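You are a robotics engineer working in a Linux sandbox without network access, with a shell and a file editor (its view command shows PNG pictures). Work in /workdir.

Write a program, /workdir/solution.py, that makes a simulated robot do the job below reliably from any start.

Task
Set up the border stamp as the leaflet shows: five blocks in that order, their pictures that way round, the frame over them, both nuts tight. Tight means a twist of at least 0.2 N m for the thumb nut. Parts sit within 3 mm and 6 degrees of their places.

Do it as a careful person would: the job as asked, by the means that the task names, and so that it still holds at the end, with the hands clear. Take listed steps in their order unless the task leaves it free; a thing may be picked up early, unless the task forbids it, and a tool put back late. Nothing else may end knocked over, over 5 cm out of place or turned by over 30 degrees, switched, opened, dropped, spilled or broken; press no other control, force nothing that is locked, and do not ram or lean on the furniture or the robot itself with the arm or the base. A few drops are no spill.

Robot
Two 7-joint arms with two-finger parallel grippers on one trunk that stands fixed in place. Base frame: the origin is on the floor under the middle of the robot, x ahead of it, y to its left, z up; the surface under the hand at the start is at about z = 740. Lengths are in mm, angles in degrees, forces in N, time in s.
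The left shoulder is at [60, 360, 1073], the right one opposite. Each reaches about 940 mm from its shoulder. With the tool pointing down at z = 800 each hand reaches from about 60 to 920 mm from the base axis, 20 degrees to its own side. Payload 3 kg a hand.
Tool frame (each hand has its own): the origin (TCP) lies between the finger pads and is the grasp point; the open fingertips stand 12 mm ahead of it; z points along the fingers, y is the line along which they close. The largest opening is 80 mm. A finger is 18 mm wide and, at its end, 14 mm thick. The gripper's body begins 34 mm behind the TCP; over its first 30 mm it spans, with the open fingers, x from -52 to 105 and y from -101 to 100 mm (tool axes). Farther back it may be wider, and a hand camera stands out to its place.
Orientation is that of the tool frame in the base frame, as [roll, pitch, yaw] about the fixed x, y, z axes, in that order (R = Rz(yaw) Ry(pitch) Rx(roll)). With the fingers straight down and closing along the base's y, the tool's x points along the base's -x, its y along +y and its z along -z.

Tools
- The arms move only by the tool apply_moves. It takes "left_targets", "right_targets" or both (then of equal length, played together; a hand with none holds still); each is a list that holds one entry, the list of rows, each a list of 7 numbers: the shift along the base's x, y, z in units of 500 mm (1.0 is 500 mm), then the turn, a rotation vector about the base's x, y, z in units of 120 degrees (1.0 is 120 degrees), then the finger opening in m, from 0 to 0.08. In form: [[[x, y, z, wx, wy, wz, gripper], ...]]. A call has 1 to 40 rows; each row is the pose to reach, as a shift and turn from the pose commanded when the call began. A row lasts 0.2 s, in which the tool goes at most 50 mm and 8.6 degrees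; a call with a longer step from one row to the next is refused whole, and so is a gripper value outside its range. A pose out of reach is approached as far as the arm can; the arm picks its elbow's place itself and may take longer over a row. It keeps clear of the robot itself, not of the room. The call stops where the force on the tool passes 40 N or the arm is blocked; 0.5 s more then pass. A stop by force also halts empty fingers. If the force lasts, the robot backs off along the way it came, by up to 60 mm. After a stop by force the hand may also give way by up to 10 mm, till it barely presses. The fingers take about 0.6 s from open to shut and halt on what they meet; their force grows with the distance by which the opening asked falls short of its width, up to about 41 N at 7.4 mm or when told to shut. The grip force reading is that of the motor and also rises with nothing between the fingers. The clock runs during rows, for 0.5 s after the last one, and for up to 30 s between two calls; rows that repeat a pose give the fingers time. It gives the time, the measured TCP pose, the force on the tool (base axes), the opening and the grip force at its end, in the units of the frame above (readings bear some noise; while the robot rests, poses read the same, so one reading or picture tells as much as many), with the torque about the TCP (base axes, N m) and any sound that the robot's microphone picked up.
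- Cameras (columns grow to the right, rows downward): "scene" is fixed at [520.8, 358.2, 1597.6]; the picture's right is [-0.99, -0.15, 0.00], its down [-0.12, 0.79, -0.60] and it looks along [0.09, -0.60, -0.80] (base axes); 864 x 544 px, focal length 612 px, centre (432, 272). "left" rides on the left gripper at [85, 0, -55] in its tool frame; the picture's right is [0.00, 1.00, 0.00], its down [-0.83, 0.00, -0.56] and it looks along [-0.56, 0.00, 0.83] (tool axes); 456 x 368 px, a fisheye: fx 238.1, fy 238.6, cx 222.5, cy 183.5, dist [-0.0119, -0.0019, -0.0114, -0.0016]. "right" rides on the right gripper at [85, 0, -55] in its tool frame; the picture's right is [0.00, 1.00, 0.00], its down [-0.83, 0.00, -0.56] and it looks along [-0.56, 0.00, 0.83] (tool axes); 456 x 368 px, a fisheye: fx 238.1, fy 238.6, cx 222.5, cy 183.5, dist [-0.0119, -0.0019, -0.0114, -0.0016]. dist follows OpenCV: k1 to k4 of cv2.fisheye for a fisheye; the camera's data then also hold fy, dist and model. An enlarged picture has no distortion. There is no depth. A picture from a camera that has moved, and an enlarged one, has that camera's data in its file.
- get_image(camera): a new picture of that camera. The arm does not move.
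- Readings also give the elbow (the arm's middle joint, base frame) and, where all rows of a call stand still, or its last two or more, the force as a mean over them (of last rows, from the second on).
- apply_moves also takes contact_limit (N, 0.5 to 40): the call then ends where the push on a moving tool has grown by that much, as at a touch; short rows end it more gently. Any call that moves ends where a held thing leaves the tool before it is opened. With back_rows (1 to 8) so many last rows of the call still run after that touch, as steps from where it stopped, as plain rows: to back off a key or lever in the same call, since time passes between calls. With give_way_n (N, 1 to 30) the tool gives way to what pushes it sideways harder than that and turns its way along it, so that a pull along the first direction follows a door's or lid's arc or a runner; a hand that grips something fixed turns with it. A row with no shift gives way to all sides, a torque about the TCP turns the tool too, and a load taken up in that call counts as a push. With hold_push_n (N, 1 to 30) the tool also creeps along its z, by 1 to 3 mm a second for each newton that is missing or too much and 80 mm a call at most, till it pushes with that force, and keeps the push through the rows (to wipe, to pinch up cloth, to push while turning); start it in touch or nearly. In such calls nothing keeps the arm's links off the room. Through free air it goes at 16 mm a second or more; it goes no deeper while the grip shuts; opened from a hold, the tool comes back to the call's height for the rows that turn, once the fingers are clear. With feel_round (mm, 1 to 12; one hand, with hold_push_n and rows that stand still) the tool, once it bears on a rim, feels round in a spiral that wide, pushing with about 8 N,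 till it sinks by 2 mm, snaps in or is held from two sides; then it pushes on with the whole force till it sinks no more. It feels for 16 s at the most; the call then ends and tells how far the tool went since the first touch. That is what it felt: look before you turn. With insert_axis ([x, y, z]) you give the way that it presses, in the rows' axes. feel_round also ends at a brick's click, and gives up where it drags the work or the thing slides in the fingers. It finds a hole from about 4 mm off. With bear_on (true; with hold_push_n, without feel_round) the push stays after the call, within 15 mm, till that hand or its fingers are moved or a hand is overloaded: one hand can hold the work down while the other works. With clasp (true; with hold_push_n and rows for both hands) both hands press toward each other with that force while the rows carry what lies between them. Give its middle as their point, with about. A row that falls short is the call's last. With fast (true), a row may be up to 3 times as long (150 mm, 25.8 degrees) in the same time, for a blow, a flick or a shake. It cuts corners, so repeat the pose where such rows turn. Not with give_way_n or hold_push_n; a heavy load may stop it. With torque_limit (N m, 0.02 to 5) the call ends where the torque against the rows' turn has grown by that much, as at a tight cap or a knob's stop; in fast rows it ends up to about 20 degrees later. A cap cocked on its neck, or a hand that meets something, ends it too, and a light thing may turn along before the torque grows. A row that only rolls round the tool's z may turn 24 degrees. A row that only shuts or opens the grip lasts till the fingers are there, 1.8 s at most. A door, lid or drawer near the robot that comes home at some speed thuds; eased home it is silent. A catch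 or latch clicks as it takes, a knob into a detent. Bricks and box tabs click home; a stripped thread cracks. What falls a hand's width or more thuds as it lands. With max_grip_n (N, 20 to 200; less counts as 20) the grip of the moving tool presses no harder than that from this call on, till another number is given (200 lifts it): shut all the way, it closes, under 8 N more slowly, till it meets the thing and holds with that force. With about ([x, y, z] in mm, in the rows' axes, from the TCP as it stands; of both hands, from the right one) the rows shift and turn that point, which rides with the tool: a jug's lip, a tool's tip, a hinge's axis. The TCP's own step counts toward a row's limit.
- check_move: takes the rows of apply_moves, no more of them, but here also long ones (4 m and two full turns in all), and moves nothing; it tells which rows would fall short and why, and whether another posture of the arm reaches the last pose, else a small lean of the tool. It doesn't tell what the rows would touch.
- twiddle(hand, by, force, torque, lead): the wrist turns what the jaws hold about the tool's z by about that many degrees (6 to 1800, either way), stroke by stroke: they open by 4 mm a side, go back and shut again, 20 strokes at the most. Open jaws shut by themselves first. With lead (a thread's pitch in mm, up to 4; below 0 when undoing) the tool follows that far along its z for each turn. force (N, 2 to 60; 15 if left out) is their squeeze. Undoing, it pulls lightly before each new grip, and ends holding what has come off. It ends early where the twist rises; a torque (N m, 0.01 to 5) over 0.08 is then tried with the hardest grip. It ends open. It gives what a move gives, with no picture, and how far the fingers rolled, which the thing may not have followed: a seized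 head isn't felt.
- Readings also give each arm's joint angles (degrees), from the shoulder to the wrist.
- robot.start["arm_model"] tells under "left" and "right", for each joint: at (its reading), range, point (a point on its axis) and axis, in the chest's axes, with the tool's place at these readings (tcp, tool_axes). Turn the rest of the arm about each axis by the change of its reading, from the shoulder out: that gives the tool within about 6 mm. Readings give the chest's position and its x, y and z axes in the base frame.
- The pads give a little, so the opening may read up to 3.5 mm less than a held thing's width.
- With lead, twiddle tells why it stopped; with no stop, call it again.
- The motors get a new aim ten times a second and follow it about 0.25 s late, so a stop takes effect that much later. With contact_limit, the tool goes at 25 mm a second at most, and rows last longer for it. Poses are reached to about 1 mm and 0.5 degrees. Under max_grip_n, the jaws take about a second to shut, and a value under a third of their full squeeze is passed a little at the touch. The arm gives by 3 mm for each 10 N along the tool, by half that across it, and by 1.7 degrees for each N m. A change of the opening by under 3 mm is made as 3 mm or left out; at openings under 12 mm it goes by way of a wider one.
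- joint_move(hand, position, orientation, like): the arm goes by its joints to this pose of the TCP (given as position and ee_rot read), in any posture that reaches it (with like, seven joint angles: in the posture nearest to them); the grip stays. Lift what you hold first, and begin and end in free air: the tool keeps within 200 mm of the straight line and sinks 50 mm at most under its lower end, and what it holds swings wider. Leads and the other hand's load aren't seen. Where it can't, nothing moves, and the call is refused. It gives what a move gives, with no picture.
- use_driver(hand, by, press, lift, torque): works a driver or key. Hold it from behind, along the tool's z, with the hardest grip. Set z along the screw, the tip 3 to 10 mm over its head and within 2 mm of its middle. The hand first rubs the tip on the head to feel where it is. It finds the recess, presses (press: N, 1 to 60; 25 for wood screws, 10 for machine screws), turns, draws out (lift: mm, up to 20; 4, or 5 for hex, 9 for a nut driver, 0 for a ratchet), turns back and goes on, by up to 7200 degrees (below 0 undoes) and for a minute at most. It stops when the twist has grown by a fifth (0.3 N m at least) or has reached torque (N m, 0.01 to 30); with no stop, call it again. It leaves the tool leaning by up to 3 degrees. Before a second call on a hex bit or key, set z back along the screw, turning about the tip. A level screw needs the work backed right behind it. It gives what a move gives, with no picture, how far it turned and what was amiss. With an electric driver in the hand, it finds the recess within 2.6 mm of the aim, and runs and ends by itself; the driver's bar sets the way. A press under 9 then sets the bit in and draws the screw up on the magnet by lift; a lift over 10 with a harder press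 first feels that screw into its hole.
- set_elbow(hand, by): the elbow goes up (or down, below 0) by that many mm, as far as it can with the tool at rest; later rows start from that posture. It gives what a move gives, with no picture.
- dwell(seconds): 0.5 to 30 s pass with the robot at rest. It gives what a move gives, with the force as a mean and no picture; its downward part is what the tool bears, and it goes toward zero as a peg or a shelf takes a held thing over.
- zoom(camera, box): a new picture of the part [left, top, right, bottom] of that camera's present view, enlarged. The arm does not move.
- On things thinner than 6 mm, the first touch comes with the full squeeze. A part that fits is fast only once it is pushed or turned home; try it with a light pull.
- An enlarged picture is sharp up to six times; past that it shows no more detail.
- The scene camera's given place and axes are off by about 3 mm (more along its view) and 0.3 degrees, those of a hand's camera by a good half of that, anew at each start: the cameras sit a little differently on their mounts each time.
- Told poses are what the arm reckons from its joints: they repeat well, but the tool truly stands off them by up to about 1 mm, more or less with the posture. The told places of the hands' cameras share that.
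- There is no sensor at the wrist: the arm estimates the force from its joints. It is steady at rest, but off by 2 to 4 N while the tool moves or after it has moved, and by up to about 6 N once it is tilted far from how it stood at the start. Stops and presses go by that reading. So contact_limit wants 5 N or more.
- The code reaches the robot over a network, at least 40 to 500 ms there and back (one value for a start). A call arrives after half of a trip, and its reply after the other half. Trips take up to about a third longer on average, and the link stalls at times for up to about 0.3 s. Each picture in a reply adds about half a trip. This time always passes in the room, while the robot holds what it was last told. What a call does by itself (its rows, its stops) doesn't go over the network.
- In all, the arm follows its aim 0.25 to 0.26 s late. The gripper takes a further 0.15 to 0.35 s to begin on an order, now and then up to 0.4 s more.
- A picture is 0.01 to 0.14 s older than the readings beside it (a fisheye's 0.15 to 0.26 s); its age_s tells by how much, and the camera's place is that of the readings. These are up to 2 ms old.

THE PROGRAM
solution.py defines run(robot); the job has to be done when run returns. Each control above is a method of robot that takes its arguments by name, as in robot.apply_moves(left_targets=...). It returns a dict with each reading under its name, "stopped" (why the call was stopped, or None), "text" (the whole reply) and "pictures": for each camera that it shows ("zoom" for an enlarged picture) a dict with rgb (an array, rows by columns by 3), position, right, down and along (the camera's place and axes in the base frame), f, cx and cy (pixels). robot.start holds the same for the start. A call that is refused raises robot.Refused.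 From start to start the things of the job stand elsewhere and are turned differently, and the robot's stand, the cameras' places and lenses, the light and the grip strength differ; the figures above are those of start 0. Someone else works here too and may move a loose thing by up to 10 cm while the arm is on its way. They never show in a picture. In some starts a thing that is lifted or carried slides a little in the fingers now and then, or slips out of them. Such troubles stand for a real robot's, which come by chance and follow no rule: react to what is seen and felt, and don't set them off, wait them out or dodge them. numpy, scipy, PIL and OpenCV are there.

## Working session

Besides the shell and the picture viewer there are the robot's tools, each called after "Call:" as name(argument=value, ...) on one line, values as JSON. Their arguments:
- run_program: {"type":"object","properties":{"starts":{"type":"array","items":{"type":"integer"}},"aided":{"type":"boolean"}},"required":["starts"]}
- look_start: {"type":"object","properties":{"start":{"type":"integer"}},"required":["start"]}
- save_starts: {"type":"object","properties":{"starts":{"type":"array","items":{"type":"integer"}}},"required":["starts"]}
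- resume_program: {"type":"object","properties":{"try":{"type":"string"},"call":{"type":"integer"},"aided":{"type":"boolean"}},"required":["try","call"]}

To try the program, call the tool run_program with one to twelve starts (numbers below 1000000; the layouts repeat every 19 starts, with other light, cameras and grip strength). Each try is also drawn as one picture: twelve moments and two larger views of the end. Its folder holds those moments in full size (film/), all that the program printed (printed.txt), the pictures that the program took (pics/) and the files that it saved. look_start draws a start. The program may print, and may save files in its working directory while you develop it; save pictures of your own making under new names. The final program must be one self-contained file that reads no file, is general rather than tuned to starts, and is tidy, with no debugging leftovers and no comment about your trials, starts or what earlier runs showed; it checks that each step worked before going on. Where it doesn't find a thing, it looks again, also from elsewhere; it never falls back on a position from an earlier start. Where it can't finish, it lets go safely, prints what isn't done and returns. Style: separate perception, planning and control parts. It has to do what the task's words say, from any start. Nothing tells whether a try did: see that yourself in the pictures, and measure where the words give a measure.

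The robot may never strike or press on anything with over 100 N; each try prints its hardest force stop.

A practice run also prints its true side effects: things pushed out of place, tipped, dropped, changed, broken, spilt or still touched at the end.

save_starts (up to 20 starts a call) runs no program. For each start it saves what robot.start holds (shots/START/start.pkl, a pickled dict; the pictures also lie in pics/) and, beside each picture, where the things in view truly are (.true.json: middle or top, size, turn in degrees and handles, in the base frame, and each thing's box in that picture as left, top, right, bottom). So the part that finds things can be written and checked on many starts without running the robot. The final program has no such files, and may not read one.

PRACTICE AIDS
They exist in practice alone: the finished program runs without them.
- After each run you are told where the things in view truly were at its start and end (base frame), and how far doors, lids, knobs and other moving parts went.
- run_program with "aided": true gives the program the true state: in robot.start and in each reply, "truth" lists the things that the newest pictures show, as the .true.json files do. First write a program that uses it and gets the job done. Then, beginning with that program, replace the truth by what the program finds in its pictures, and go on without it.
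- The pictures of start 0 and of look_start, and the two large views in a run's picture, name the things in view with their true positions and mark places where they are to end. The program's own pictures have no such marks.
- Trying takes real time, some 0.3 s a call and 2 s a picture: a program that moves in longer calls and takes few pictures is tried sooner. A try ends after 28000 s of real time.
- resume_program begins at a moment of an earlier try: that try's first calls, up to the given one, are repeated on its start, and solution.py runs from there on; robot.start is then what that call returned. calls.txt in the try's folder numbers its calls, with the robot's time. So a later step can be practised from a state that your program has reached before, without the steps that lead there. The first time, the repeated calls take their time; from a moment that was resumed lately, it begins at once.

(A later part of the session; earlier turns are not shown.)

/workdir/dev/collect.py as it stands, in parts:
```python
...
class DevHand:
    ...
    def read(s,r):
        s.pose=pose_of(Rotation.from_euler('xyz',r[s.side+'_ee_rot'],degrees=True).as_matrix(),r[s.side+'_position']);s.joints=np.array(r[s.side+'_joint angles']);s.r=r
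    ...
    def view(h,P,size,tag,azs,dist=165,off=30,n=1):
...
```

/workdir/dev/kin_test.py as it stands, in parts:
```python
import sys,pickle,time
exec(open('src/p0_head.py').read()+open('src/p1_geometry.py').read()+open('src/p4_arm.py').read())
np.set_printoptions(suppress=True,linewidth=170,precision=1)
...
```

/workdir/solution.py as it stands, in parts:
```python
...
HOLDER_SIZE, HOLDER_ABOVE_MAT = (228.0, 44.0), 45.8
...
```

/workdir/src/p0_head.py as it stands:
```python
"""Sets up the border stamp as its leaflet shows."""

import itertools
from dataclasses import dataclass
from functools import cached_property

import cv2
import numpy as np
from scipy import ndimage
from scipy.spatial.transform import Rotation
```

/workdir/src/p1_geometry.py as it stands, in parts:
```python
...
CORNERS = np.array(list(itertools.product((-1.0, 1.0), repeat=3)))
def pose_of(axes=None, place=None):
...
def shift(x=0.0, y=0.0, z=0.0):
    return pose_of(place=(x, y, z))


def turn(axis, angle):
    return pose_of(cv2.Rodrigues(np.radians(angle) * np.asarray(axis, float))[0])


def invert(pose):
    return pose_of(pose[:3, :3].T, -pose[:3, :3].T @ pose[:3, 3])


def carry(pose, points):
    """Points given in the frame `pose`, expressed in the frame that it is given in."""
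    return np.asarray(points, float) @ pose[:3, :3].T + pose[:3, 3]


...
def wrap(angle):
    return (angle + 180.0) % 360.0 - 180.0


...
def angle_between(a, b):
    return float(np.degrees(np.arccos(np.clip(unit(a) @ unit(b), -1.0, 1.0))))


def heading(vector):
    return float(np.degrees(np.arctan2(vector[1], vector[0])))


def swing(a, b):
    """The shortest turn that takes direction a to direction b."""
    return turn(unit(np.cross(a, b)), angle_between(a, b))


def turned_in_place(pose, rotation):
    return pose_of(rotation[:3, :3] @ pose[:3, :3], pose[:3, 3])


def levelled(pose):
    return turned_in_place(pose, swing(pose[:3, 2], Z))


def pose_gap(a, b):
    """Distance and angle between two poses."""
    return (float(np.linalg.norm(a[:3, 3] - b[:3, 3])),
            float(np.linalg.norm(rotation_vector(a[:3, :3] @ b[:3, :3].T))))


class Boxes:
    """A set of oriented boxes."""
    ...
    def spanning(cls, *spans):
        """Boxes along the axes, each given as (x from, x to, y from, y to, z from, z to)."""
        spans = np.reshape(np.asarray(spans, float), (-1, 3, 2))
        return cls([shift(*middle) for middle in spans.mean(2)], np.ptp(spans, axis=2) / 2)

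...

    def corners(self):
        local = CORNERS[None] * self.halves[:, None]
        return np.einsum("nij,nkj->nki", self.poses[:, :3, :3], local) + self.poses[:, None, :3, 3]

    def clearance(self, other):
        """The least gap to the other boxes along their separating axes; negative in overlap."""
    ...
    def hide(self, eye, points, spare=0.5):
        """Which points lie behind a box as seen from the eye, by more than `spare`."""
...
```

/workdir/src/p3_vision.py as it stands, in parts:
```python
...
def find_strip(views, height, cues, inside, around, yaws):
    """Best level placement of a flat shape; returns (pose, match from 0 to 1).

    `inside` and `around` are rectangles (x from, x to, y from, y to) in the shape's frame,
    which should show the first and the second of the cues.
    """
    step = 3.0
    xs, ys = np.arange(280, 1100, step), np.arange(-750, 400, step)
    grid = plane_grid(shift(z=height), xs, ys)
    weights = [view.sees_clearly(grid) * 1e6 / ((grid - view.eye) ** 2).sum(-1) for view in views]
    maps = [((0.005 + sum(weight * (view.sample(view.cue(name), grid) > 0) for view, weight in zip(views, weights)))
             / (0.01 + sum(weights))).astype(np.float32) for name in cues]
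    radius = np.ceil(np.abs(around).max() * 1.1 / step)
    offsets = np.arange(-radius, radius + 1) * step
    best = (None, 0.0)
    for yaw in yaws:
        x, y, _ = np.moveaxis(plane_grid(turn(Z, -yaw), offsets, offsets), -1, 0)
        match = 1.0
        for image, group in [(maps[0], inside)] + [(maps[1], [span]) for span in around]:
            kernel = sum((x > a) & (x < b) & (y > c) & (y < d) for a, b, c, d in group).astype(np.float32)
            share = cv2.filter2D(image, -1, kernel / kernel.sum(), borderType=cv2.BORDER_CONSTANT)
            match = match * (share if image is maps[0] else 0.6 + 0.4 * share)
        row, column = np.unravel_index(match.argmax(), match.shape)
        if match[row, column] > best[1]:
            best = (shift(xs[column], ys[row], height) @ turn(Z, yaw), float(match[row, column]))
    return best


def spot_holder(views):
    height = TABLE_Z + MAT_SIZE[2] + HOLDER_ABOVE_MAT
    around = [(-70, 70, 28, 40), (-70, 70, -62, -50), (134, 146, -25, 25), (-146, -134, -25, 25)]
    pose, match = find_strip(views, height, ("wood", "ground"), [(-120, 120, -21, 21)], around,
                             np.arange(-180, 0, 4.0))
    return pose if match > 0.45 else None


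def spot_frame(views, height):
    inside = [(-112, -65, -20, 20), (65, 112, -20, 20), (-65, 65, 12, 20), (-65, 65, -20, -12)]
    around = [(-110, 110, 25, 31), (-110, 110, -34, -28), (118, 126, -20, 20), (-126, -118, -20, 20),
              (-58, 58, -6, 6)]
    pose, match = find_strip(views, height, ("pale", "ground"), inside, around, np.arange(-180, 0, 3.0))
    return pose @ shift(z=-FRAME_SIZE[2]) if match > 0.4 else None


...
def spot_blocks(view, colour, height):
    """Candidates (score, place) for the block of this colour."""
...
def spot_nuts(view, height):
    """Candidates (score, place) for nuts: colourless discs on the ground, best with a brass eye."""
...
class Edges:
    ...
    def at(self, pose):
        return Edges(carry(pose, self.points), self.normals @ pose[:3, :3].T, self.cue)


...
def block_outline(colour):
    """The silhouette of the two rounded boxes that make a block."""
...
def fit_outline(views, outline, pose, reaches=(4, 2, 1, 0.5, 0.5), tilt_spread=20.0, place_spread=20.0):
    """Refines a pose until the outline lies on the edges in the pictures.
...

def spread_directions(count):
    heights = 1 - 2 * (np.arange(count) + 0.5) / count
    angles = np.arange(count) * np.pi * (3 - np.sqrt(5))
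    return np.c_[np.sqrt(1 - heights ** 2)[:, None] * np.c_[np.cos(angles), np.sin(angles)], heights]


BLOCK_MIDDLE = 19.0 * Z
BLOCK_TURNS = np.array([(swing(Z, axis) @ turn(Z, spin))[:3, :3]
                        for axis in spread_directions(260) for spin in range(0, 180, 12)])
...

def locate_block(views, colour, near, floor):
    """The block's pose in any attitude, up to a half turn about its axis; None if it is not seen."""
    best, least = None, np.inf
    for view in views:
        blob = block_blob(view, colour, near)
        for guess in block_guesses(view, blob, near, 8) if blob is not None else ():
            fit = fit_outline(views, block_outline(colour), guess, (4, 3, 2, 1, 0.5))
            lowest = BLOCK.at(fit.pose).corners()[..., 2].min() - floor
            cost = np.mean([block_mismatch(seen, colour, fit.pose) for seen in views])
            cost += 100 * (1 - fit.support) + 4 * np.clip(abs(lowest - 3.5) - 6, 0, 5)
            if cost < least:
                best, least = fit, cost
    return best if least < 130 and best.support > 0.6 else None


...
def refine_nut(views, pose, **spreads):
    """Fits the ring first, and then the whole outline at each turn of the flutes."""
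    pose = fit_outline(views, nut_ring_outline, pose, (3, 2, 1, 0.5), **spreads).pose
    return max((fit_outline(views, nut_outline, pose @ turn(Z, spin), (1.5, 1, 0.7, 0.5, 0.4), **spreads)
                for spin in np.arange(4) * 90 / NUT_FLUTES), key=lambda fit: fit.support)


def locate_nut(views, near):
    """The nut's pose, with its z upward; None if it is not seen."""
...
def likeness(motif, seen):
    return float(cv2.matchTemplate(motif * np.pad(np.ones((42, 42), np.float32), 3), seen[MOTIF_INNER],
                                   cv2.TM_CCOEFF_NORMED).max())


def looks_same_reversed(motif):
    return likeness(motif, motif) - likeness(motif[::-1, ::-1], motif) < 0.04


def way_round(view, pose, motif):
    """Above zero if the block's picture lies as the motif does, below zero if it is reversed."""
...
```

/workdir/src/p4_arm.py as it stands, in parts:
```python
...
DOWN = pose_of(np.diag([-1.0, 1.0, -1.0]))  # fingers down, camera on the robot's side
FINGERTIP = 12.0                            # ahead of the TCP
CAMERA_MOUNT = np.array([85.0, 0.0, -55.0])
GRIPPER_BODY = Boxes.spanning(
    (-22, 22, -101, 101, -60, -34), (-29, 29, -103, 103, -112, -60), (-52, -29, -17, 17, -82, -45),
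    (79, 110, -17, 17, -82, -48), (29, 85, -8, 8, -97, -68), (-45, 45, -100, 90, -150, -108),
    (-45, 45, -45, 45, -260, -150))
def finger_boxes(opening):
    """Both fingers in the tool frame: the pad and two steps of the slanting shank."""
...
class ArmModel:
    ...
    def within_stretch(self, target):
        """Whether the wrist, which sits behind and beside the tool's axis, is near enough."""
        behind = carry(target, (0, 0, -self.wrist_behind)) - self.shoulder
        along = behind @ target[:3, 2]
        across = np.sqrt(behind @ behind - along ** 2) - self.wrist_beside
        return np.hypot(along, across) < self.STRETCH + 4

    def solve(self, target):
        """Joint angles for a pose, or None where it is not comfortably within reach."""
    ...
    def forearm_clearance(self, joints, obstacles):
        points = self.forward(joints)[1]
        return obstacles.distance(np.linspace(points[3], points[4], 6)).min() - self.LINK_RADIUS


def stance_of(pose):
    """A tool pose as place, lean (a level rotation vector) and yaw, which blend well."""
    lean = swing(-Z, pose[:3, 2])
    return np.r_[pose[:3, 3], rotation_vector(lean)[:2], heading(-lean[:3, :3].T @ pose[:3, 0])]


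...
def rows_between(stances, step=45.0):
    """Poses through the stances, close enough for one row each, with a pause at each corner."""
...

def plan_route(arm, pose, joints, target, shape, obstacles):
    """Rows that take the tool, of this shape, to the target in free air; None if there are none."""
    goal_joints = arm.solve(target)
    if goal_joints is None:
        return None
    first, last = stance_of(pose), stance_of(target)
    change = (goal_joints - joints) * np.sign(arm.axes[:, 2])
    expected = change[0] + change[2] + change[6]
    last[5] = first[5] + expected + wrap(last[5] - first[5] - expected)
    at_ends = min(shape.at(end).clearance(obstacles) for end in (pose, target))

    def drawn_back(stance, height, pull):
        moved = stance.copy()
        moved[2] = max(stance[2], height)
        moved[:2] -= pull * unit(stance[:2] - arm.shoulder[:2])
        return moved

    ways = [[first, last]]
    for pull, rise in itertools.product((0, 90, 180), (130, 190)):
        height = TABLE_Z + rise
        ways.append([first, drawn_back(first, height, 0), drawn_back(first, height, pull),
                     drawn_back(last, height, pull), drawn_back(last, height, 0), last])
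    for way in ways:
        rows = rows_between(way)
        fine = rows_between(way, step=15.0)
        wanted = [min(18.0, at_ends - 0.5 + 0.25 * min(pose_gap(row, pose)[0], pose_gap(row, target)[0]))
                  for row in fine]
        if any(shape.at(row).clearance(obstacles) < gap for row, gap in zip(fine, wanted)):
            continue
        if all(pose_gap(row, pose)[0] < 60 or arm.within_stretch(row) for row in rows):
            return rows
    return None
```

View /workdir/tmp.png

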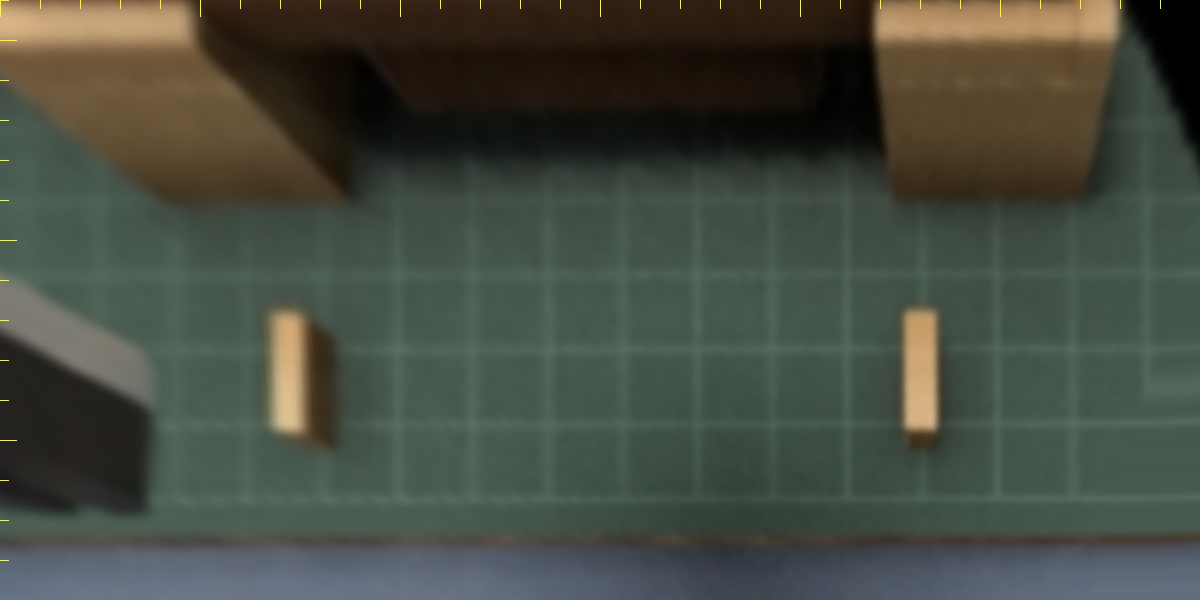

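```bash
cd /workdir && cat > src/p2_parts.py <<'E'


# ======================================================================================
# The kit's dimensions
# ======================================================================================

TABLE_Z = 740.0
MAT_SIZE = (660.0, 240.0, 7.0)

# Block: origin under its foot, z toward the picture, y toward the picture's head.
BLOCK_FOOT = Boxes.spanning((-11, 11, -14, 14, 0, 8))
BLOCK = BLOCK_FOOT + Boxes.spanning((-9.95, 9.95, -9.95, 9.95, 4, 37.8))
BLOCK_TOP, BLOCK_RELIEF, BLOCK_WIDTH, BLOCK_ROUNDING = 37.8, 1.4, 20.0, 1.1
BLOCK_MIDDLE = 19.0 * Z

# Holder: origin in the middle of its top, x along it to the robot's right.
HOLDER_Z = TABLE_Z + 52.8
POCKET_XS, POCKET_SIZE, POCKET_DEPTH = 26.0 * np.arange(-2, 3), (22.8, 28.8), 7.8
STUD_XS, STUD_RADIUS, STUD_TIP_RADIUS, STUD_HEIGHT = (-100.0, 100.0), 3.0, 2.1, 16.2
STUD_PITCH, STUD_PLAIN_END = 1.0, 5.0
HOLDER = Boxes.spanning(
    (-114, 114, -22, 22, -46, 0), (-125, -74, -33, 33, -46, -6), (74, 125, -33, 33, -46, -6),
    *[(x - 3, x + 3, -3, 3, 0, STUD_HEIGHT) for x in STUD_XS])
FRAME_RESTS = Boxes.spanning((-84, -76, -97, -67, -46, -36), (76, 84, -97, -67, -46, -36))

# Frame: origin in the middle of its underside, x along it.
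FRAME_SIZE, FRAME_WINDOW, FRAME_HOLE_RADIUS = (228.0, 44.0, 5.0), (125.5, 20.8), 3.2
FRAME = Boxes.spanning((-114, 114, -22, 22, 0, 5))
FRAME_SEAT_Z = 0.2

# Nut: origin in the middle of its underside, x toward a flute.
NUT_RADIUS, NUT_HEIGHT, NUT_RING, NUT_FLUTES, NUT_FLUTE_DEPTH = 13.27, 14.0, (3.17, 4.53), 12, 0.7
NUT = Boxes([shift(z=7) @ turn(Z, angle) for angle in (0, 45, 90, 135)], [(12.6, 5.3, 7)] * 4)

# Leaflet: origin in the middle of its lower edge, x to the right, y up the sheet.
LEAFLET_SIZE, LEAFLET_LEAN = (420.0, 297.0), 63.0
LEAFLET_TOP_VIEW = (126.0, 67.0)  # the middle of the panel "from above"
LEAFLET = Boxes.spanning((-210, 210, 0, 297, -60, 0))
E
python3 - <<'E'
s=open('src/p3_vision.py').read()
s=s.replace("BLOCK_MIDDLE = 19.0 * Z\n","")
s=s.replace("""    height = TABLE_Z + MAT_SIZE[2] + HOLDER_ABOVE_MAT
""","").replace('find_strip(views, height, ("wood"','find_strip(views, HOLDER_Z, ("wood"')
s=s.replace('''def locate_block(views, colour, near, floor):''','''def locate_block(views, colour, near):''')
s=s.replace('''            lowest = BLOCK.at(fit.pose).corners()[..., 2].min() - floor
''','')
s=s.replace("cost += 100 * (1 - fit.support) + 4 * np.clip(abs(lowest - 3.5) - 6, 0, 5)","cost += 100 * (1 - fit.support)")
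s=s.replace('''def looks_same_reversed(motif):
    return likeness(motif, motif) - likeness(motif[::-1, ::-1], motif) < 0.04
''','''def lopsidedness(motif):
    """How much a half turn changes a picture."""
    return likeness(motif, motif) - likeness(motif[::-1, ::-1], motif)
''')
s=s.replace('''def spread_directions(count):''','''def locate_frame(views):
    """The frame's pose, on its rests, on the table or on the holder; None if it is not seen."""
    for height in TABLE_Z + np.array([22.0, 7.0, 57.0]):
        guess = spot_frame(views, height)
        if guess is not None:
            fit = fit_outline(views, frame_outline, guess, (9, 6, 4, 3, 2, 1, 0.5, 0.5))
            if fit.support > 0.75:
                return fit
    return None


def camera_offset(views, fits, known=None):
    """Where the camera truly sits, in its own axes, and the holder's place; None if the views disagree.

    A camera that is off its told place sees the holder shifted, and the shift turns with it.
    """
    slopes = [np.c_[np.eye(3), -view.axes] / 0.5 for view in views]
    values = [fit.pose[:3, 3] / 0.5 for fit in fits]
    spreads = np.array([100.0, 100.0, 0.2, 3.0, 3.0, 3.0] if known is None else [0.3] * 3 + [3.0] * 3)
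    expected = np.r_[fits[0].pose[:2, 3] if known is None else known[:2], HOLDER_Z, 0.0, 0.0, 0.0]
    solution = np.linalg.lstsq(np.vstack(slopes + [np.diag(1 / spreads)]),
                               np.concatenate(values + [expected / spreads]), rcond=None)[0]
    misfit = np.abs(np.vstack(slopes) @ solution - np.concatenate(values)).max() * 0.5
    return (solution[3:], solution[:3]) if misfit < 2.0 else None


def spread_directions(count):''')
# the search grid of find_strip covers only what the views show
s=s.replace('''    xs, ys = np.arange(280, 1100, step), np.arange(-750, 400, step)
    grid''','''    xs, ys = np.arange(280, 1100, step), np.arange(-750, 450, step)
    grid''')
open('src/p3_vision.py','w').write(s)

s=open('src/p4_arm.py').read()
s=s.replace('''def plan_route(arm, pose, joints, target, shape, obstacles):
    """Rows that take the tool, of this shape, to the target in free air; None if there are none."""''','''def plan_route(arm, pose, joints, target, shape, keep_outs):
    """Rows that take the tool, of this shape, to the target in free air; None if there are none.

    `keep_outs` holds pairs of boxes and the gap to keep from them, which may narrow near the ends.
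    """''')
a=s.index("    at_ends = min(");b=s.index("    def drawn_back")
s=s[:a]+'''
    def keeps_clear(rows, boxes, gap):
        at_first, at_last = (shape.at(end).clearance(boxes) - 0.5 for end in (pose, target))
        return all(shape.at(row).clearance(boxes) >= min(gap, at_first + 0.25 * pose_gap(row, pose)[0],
                                                         at_last + 0.25 * pose_gap(row, target)[0])
                   for row in rows)

'''+s[b:]
a=s.index("        rows = rows_between(way)\n")
s=s[:a]+'''        rows = rows_between(way)
        if (all(pose_gap(row, pose)[0] < 60 or arm.within_stretch(row) for row in rows)
                and all(keeps_clear(rows_between(way, step=15.0), *keep_out) for keep_out in keep_outs)):
            return rows
    return None
'''
s=s.replace("itertools.product((0, 90, 180), (130, 190))","itertools.product((0, 90, 180), (140, 200))")
open('src/p5_arm.py','w').write(s)
import os;os.remove('src/p4_arm.py');os.rename('src/p6_control.py','src/p7_control.py')
s=open('src/p1_geometry.py').read()
s=s.replace('''    def corners(self):''','''    def swept_back(self, length):
        """Boxes along the axes, drawn out by this length against z."""
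        return Boxes(shift(z=-length / 2) @ self.poses, self.halves + length / 2 * Z)

    def near(self, point, radius):
        local = np.einsum("nij,ni->nj", self.poses[:, :3, :3], point - self.poses[:, :3, 3])
        keep = np.linalg.norm(np.maximum(np.abs(local) - self.halves, 0), axis=1) < radius
        return Boxes(self.poses[keep], self.halves[keep])

    def lowest(self):
        return float((self.poses[:, 2, 3] - (np.abs(self.poses[:, 2, :3]) * self.halves).sum(1)).min())

    def corners(self):''')
s=s.replace('''def levelled(pose):
    return turned_in_place(pose, swing(pose[:3, 2], Z))
''','''def levelled(pose, about):
    """The pose stood upright, turned about a point of its own frame."""
    return turned_in_place(pose @ shift(*about), swing(pose[:3, 2], Z)) @ shift(*-about)


def tilt_of(pose):
    return angle_between(pose[:3, 2], Z)
''')
open('src/p1_geometry.py','w').write(s)
E
cat > src/p4_scene.py <<'E'


# ======================================================================================
# Perception: what is known of each thing
# ======================================================================================

class Part:
    """A loose thing. `pose` is how it was last seen; `seat` is its place in the holder's frame."""

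    symmetries = [np.eye(4)]  # turns that leave it looking the same
    oriented = True           # whether the pose is known to be the right way round
    level_within = 5.0        # a smaller tilt is taken to be an error of sight

    def __init__(self, name, seat=None):
        self.name, self.seat = name, seat
        self.pose = None
        self.sure = False     # whether it has been seen closely since it last moved
        self.seated = False

    @property
    def place(self):
        return carry(self.pose, self.middle)

    def boxes(self):
        return self.shape.at(self.pose)

    def seats(self, holder):
        return [holder @ self.seat @ symmetry for symmetry in self.symmetries]

    def nearest_seat(self, holder, pose):
        return min(self.seats(holder), key=lambda seat: pose_gap(seat, pose)[1])

    def note(self, pose, views):
        """Takes in a pose that was fitted to these views."""
        self.pose = levelled(pose, self.middle) if tilt_of(pose) < self.level_within else pose
        self.sure = True

    def is_in_seat(self, holder):
        distance, angle = pose_gap(self.pose, self.nearest_seat(holder, self.pose))
        return self.oriented and distance < 2.5 and angle < 5.0


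class Block(Part):
    shape, middle, field = BLOCK, BLOCK_MIDDLE, 100.0
    entry, standoff = POCKET_DEPTH, (0.0, 0.0, POCKET_DEPTH + 12)
    attitudes = [np.eye(4), turn(Y, 92), turn(Y, -92), turn(X, 98), turn(X, -98)]

    def __init__(self, colour, motif=None, pocket=None):
        super().__init__(f"{colour} block",
                         None if pocket is None else shift(POCKET_XS[pocket], 0, -POCKET_DEPTH))
        self.colour, self.motif, self.pocket = colour, motif, pocket
        self.reversible = motif is None or lopsidedness(motif) < 0.035
        self.oriented = self.reversible
        if self.reversible:
            self.symmetries = [np.eye(4), turn(Z, 180)]

    def spot(self, views):
        return [found for view in views for found in spot_blocks(view, self.colour, TABLE_Z + 24)]

    def locate(self, views, near):
        self.oriented = self.reversible
        return locate_block(views, self.colour, near)

    def refine(self, views, pose, **spreads):
        return fit_outline(views, block_outline(self.colour), pose, (3, 2, 1, 0.5, 0.5), **spreads)

    def note(self, pose, views):
        if not self.reversible:
            score = max((way_round(view, pose, self.motif) for view in views), key=abs)
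            if abs(score) > 0.35 * lopsidedness(self.motif):
                pose, self.oriented = pose @ turn(Z, 0 if score > 0 else 180), True
        super().note(pose, views)


class Nut(Part):
    shape, middle, field = NUT, NUT_HEIGHT / 2 * Z, 80.0
    entry, standoff = STUD_PLAIN_END, (0.0, 0.0, STUD_PLAIN_END + 25)
    attitudes = [np.eye(4), turn(X, 180)]
    symmetries = [turn(Z, angle) for angle in np.arange(NUT_FLUTES) * 360 / NUT_FLUTES]

    def __init__(self, name, stud):
        super().__init__(name, shift(STUD_XS[stud], 0, STUD_HEIGHT - STUD_PLAIN_END))
        self.tight = False

    def spot(self, views):
        return [found for view in views for found in spot_nuts(view, TABLE_Z + 18)]

    def locate(self, views, near):
        return locate_nut(views, near)

    def refine(self, views, pose, **spreads):
        return refine_nut(views, pose, **spreads)

    def height_over_frame(self, holder):
        return carry(invert(holder), self.pose[:3, 3])[2] - FRAME_SEAT_Z - FRAME_SIZE[2]

    def is_in_seat(self, holder):
        offset = carry(invert(holder @ self.seat), self.pose[:3, 3])
        return (np.hypot(*offset[:2]) < 3.0 and offset[2] < 2.5 and tilt_of(self.pose) < 10
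                and self.height_over_frame(holder) > -2.5)


class Frame(Part):
    shape, middle, field = FRAME, FRAME_SIZE[2] / 2 * Z, 300.0
    entry = BLOCK_TOP + BLOCK_RELIEF - POCKET_DEPTH
    standoff = (0.0, -50.0, entry + 18)
    attitudes = [np.eye(4)]
    symmetries = [np.eye(4), turn(Z, 180)]
    level_within = 1.0

    def __init__(self):
        super().__init__("frame", shift(z=FRAME_SEAT_Z))

    def spot(self, views):
        poses = (spot_frame(views, TABLE_Z + height) for height in (22, 7, 57))
        return [(1.0, pose[:3, 3]) for pose in itertools.islice((p for p in poses if p is not None), 1)]

    def locate(self, views, near):
        return locate_frame(views)

    def refine(self, views, pose, **spreads):
        return fit_outline(views, frame_outline, pose, (3, 2, 1, 0.5, 0.5), **spreads)

    def is_in_seat(self, holder):
        distance, angle = pose_gap(self.pose, self.nearest_seat(holder, self.pose))
        return distance < 2.5 and angle < 1.5


class Scene:
    """The holder, the leaflet and the parts, and the room that they leave."""

    GROUND_GIVE = 2.0  # the ground is modelled this much too low, as fingertips may come close to it

    def __init__(self):
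        self.holder = self.leaflet = None
        self.parts = []

    def blocks_in_row(self):
        return [part for part in self.parts if isinstance(part, Block) and part.seat is not None]

    def empty_pockets(self):
        taken = [block.pocket for block in self.blocks_in_row() if block.seated]
        return [pocket for pocket in range(len(POCKET_XS)) if pocket not in taken]

    def fixtures(self):
        """The table, the board with the holder, the leaflet and the bounds of the work place."""
        boxes = Boxes.spanning((250, 1500, -1200, 1200, TABLE_Z - 100, TABLE_Z - self.GROUND_GIVE))
        if self.holder is None:
            return boxes + Boxes.spanning((800, 1500, -1200, 1200, TABLE_Z, TABLE_Z + 200))
        length, width, top = MAT_SIZE[0] / 2 + 3, MAT_SIZE[1] / 2 + 3, TABLE_Z + MAT_SIZE[2] - HOLDER_Z
        board = HOLDER + FRAME_RESTS + Boxes.spanning(
            (-length, length, -width, width, top - 20, top - self.GROUND_GIVE), (575, 700, -600, 600, -100, 700))
        leaflet = (LEAFLET.at(self.leaflet) if self.leaflet is not None else
                   Boxes.spanning((-500, 500, 0, 297, -60, 0)).at(self.holder @ shift(0, 120, -53) @ turn(X, 63)))
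        return boxes + board.at(self.holder) + leaflet

    def obstacles(self, without=(), seated=()):
        """Everything but the parts `without`, with the parts `seated` taken to be in their seats."""
        boxes = self.fixtures()
        for part in self.parts:
            if part in seated:
                boxes += part.shape.at(self.holder @ part.seat)
            elif part.pose is not None and part not in without:
                boxes += part.boxes()
        return boxes
E
cat > src/p6_plan.py <<'E'


# ======================================================================================
# Planning: where to look from
# ======================================================================================

# Loose things may lie anywhere up to this height, known or not.
CLUTTER = Boxes.spanning((250, 1500, -1200, 1200, TABLE_Z - 100, TABLE_Z + 47))


def plan_view(arm, pose, point, distance, obstacles, elevation=60.0, earlier=(), size=12.0):
    """A tool pose near the present one whose camera sees a point, from another side than `earlier`."""
    shape = GRIPPER_BODY + finger_boxes(80)
    present = stance_of(pose)
    options = []
    for yaw, (pitch, slant), stretch in itertools.product(
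            range(-180, 180, 15), ((0, 20), (0, 30), (0, 42), (12, 22), (-15, 18), (-15, 35), (-30, 25)),
            (1.0, 1.3, 1.7)):
        axes = (turn(Z, yaw) @ turn(Y, pitch) @ DOWN)[:3, :3]
        ray = axes @ (-np.sin(np.radians(slant)), 0.0, np.cos(np.radians(slant)))
        eye = point - stretch * distance * ray
        tool = pose_of(axes, eye - axes @ CAMERA_MOUNT)
        cost = (abs(wrap(yaw - present[5])) / 90 + abs(90 - slant + pitch - elevation) / 10 + abs(pitch) / 30
                + 5 * (stretch - 1) + sum(max(0.0, 40 - angle_between(eye - point, other - point))
                                          for other in earlier) / 6)
        if arm.within_stretch(tool):
            cost += 8 * obstacles.near(point, 200).hide(eye, point + size * CORNERS * (1, 1, 0.4), size).mean()
            options.append((cost, tool))
    for _, tool in sorted(options, key=lambda option: option[0]):
        if shape.at(tool).clearance(obstacles + CLUTTER) > 18 and arm.solve(tool) is not None:
            return tool
    return None


# ======================================================================================
# Planning: grasps and the steps that bring a part to its seat
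# ======================================================================================

APPROACH = 50.0  # the straight way along the fingers to a grasp and back
LIFT = 55.0


@dataclass(eq=False)
class Grasp:
    tool: np.ndarray  # the tool's pose in the part's frame
    width: float
    cost: float
    seats: bool       # whether the part can be put into its seat when held so

    def openings(self):
        return self.width + 15, self.width + 7


@dataclass
class Step:
    """One pick and place; the part goes to `rest` on the table, or into its seat if that is None."""
    side: str
    grasp: Grasp
    opening: float
    rest: np.ndarray | None = None


@cache
def grasps_of(kind):
    grasps = []
    if kind is Block:
        for spin, pitch, height, back in itertools.product(
                (0, 90, 180, 270), range(-130, 131, 10), (24, 29), (0, 4, 7)):
            tool = shift(z=height) @ turn(Z, spin) @ turn(Y, pitch) @ DOWN @ shift(z=-3 - back)
            if (carry(tool, 3 * Z)[2] < 33.5 and finger_boxes(BLOCK_WIDTH).at(tool).clearance(BLOCK_FOOT) > 1.5
                    and GRIPPER_BODY.at(tool).clearance(BLOCK) > 4):
                grasps.append(Grasp(tool, BLOCK_WIDTH, abs(pitch) / 40 + back / 8 + (height - 24) / 8,
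                                    spin % 180 == 0 and abs(pitch) <= 20))
    elif kind is Nut:
        for symmetry, pitch, back in itertools.product(Nut.symmetries, range(-100, 101, 10), (8, 10.5, 5)):
            tool = shift(z=9) @ symmetry @ turn(Y, pitch) @ DOWN @ shift(z=-back)
            grasps.append(Grasp(tool, 25.6, abs(pitch) / 25 + abs(back - 8) / 5, abs(pitch) <= 20))
    else:
        for symmetry, along, pitch, roll, back in itertools.product(
                Frame.symmetries, (0, -15, 15, -30, 30), (0, -8, 8), (0, -6, 6), (0.7, 2.0)):
            tool = shift(along) @ symmetry @ turn(Y, pitch) @ turn(X, roll) @ DOWN @ shift(z=-FINGERTIP - back)
            grasps.append(Grasp(tool, FRAME_SIZE[1], abs(along) / 10 + abs(pitch) / 4 + abs(roll) / 2 + back,
                                pitch == roll == 0))
    return grasps


@cache
def approach_shapes(opening):
    """The room that the fingers and the gripper's body take up on their way to a grasp."""
    return finger_boxes(opening).swept_back(APPROACH), GRIPPER_BODY.swept_back(APPROACH)


def lean_of(tool):
    return angle_between(tool[:3, 2], -Z)


def standing_on_table(part, attitude, spot):
    pose = attitude @ shift(*-part.middle)
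    return shift(spot[0], spot[1], TABLE_Z - part.shape.at(pose).lowest()) @ pose


class Planner:
    """Chooses the next step for a part: into its seat if it can, else by way of the table."""

    FINGER_GAP, BODY_GAP = 2.4, 6.0
    STEEPEST = 60.0  # the tool leans no more than this

    def __init__(self, scene, arms):
        self.scene, self.arms = scene, arms
        self.barred = []  # tool poses at which something went wrong

    def spare_room(self, tool, opening, obstacles):
        """How much more room than it needs the gripper has at a pose and on its way there."""
        fingers, body = approach_shapes(opening)
        spare = fingers.at(tool).clearance(obstacles.near(tool[:3, 3], 120)) - self.FINGER_GAP
        return spare if spare < 0 else min(spare, body.at(tool).clearance(obstacles) - self.BODY_GAP)

    def reaches(self, side, tool, obstacles):
        arm = self.arms[side]
        if any(distance < 10 and angle < 7 for distance, angle in (pose_gap(tool, bad) for bad in self.barred)):
            return False
        for pose in (tool, tool @ shift(z=-APPROACH), shift(z=LIFT) @ tool):
            joints = arm.solve(pose)
            if joints is None or arm.forearm_clearance(joints, obstacles) < 0:
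                return False
        return True

    def can_work_at(self, side, tool, opening, obstacles):
        return (self.arms[side].within_stretch(tool) and self.spare_room(tool, opening, obstacles) >= 0
                and self.reaches(side, tool, obstacles))

    def picks(self, side, part, pose, obstacles, grasps, margin=0.0):
        """The grasps that take the part where it lies, the best first, as (cost, grasp, opening)."""
        queue = []
        for number, grasp in enumerate(grasps):
            tool = pose @ grasp.tool
            if lean_of(tool) < self.STEEPEST and abs(tool[2, 1]) < 0.5 and self.arms[side].within_stretch(tool):
                queue.append((grasp.cost + lean_of(tool) / 30, number, None))
        heapq.heapify(queue)
        while queue:
            cost, number, opening = heapq.heappop(queue)
            grasp = grasps[number]
            if opening is None:
                rooms = [(self.spare_room(pose @ grasp.tool, opening, obstacles), opening)
                         for opening in grasp.openings()]
                spare, opening = max(rooms, key=lambda room: min(room[0], 2.5) + 0.2 * room[1] * (room[0] >= margin))
                if spare >= margin:
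                    narrow = (grasp.openings()[0] - opening) / 8
                    heapq.heappush(queue, (cost + narrow + max(0.0, 3 - spare) / 3, number, opening))
            elif self.reaches(side, pose @ grasp.tool, obstacles):
                yield cost, grasp, opening

    def seat_for(self, side, part, held, obstacles):
        """The seat for a part that lies so in the hand, with the camera on the holder's right."""
        holder = self.scene.holder
        seat = max(part.seats(holder), key=lambda seat: (seat @ invert(held))[:3, 0] @ holder[:3, 0])
        tool = seat @ invert(held)
        fits = tool[:3, 0] @ holder[:3, 0] > 0.8 and self.can_work_at(side, tool, part_width(part) + 12, obstacles)
        return seat if fits else None

    def straight_to_seat(self, part, pose, obstacles):
        grasps = [grasp for grasp in grasps_of(type(part)) if grasp.seats]
        for side in self.arms:
            for _, grasp, opening in self.picks(side, part, pose, obstacles, grasps):
                if self.seat_for(side, part, invert(grasp.tool), self.scene.fixtures()) is not None:
                    return Step(side, grasp, opening)
        return None

    def free_spots(self, part, near, obstacles):
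        """Places on the table in front of the mat with room for the part, the nearest first."""
        spots = [carry(self.scene.holder, (x, y, TABLE_Z - HOLDER_Z + 10))
                 for x in range(-300, 301, 50) for y in (-185, -235, -285)]
        gaps = obstacles.near(self.scene.holder[:3, 3], 600).distance(np.array(spots) + 20 * Z)
        others = Boxes()
        for other in self.scene.parts:
            if other is not part and other.pose is not None:
                others += other.boxes()
        gaps = others.distance(np.array(spots))
        spots = [spot for spot, gap in zip(spots, gaps) if gap > 55 and spot[0] > 390]
        return sorted(spots, key=lambda spot: np.linalg.norm(spot - near))[:7:2] or spots

    def rest_for(self, side, part, held, opening, attitude, pose, obstacles, suits=lambda rest: True):
        """Where the hand can let go of a part so that it settles in this attitude; None if nowhere."""
        closing = invert(held)[:3, 1]
        for lean in sorted(range(-15, 16, 5), key=abs):
            leaning = attitude @ turn(closing, lean)
            tool = standing_on_table(part, leaning, (0, 0)) @ invert(held)
            if (lean_of(tool) < self.STEEPEST and abs(tool[2, 1]) < 0.5
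                    and finger_boxes(opening).at(tool).lowest() > TABLE_Z + 0.4
                    and GRIPPER_BODY.at(tool).lowest() > TABLE_Z + self.BODY_GAP):
                break
        else:
            return None
        present = heading((pose @ invert(held))[:3, 1]) - heading(tool[:3, 1])
        for spot, change in itertools.product(self.free_spots(part, carry(pose, part.middle), obstacles),
                                              sorted(range(-180, 180, 20), key=abs)):
            spin = turn(Z, present + change)
            rest = standing_on_table(part, spin @ leaning, spot)
            if (part.shape.at(shift(z=25) @ rest).clearance(obstacles) > 12
                    and part.shape.at(shift(z=3) @ rest).clearance(obstacles) > 4.5
                    and self.can_work_at(side, rest @ invert(held), opening, obstacles)
                    and suits(standing_on_table(part, spin @ attitude, spot))):
                return rest
        return None

    def by_way_of_table(self, part, pose, obstacles, attitudes, suits, margin=0.0):
        for side in self.arms:
            picks = self.picks(side, part, pose, obstacles, grasps_of(type(part)), margin)
            for (_, grasp, opening), attitude in ((pick, attitude) for pick in picks for attitude in attitudes):
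                rest = self.rest_for(side, part, invert(grasp.tool), opening, attitude, pose, obstacles, suits)
                if rest is not None:
                    return Step(side, grasp, opening, rest)
        return None

    def step_aside(self, part):
        """A step that lays the part on the table, from where its way on is as short as can be."""
        obstacles = self.scene.obstacles(without=[part])
        turns = (-12, 12) if part.oriented else (-12, 12, 168, 192)

        def ready(rest):
            return all(self.straight_to_seat(part, turned_in_place(rest, turn(Z, angle)), obstacles) for angle in turns)

        def can_be_stood_up(rest):
            return self.by_way_of_table(part, rest, obstacles, part.attitudes[:1], lambda _: True) is not None

        upright = [attitude for attitude in part.attitudes if abs(attitude[2, 2]) > 0.9]
        lying = [attitude for attitude in part.attitudes if abs(attitude[2, 2]) < 0.9]
        return (self.by_way_of_table(part, part.pose, obstacles, upright, ready)
                or self.by_way_of_table(part, part.pose, obstacles, lying, can_be_stood_up))

    def next_step(self, part):
        step = self.straight_to_seat(part, part.pose, self.scene.obstacles(without=[part])) if part.oriented else None
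        return step or self.step_aside(part)

    def can_take(self, part, obstacles, margin=0.0):
        return any(next(self.picks(side, part, part.pose, obstacles, grasps_of(type(part)), margin), None)
                   for side in self.arms)

    def would_be_shut_in(self, part, earlier):
        """Whether the parts that are seated before it would keep the hand from this one."""
        obstacles = self.scene.obstacles(without=[part], seated=earlier)
        if isinstance(part, Frame):
            return self.straight_to_seat(part, part.pose, obstacles) is None
        return not self.can_take(part, obstacles, margin=1.5)

    def neighbour_in_the_way(self, part):
        """A loose part of the job that can be taken and keeps the hand from this one, or None."""
        loose = [other for other in self.scene.parts
                 if other is not part and other.seat is not None and not other.seated and other.pose is not None
                 and np.linalg.norm(other.place - part.place) < 200
                 and self.can_take(other, self.scene.obstacles(without=[other]))]
        loose.sort(key=lambda other: np.linalg.norm(other.place - part.place))
        for count in range(1, len(loose) + 1):
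            if self.can_take(part, self.scene.obstacles(without=[part] + loose[:count])):
                return loose[count - 1]
        return None

    def any_rest(self, side, part, held, opening, pose):
        obstacles = self.scene.obstacles(without=[part])
        rests = (self.rest_for(side, part, held, opening, attitude, pose, obstacles) for attitude in part.attitudes)
        return next((rest for rest in rests if rest is not None), None)


def part_width(part):
    return grasps_of(type(part))[0].width
E
python3 - <<'E'
s=open('/workdir/src/p6_plan.py').read()
s=s.replace("        gaps = obstacles.near(self.scene.holder[:3, 3], 600).distance(np.array(spots) + 20 * Z)\n","")
s=s.replace("def free_spots(self, part, near, obstacles):","def free_spots(self, part, near):").replace("carry(pose, part.middle), obstacles),","carry(pose, part.middle)),")
open('/workdir/src/p6_plan.py','w').write(s)
s=open('/workdir/src/p0_head.py').read()
s=s.replace("import itertools","import heapq\nimport itertools").replace("import cached_property","import cache, cached_property")
open('/workdir/src/p0_head.py','w').write(s)
E
```

```text
(no output)
```

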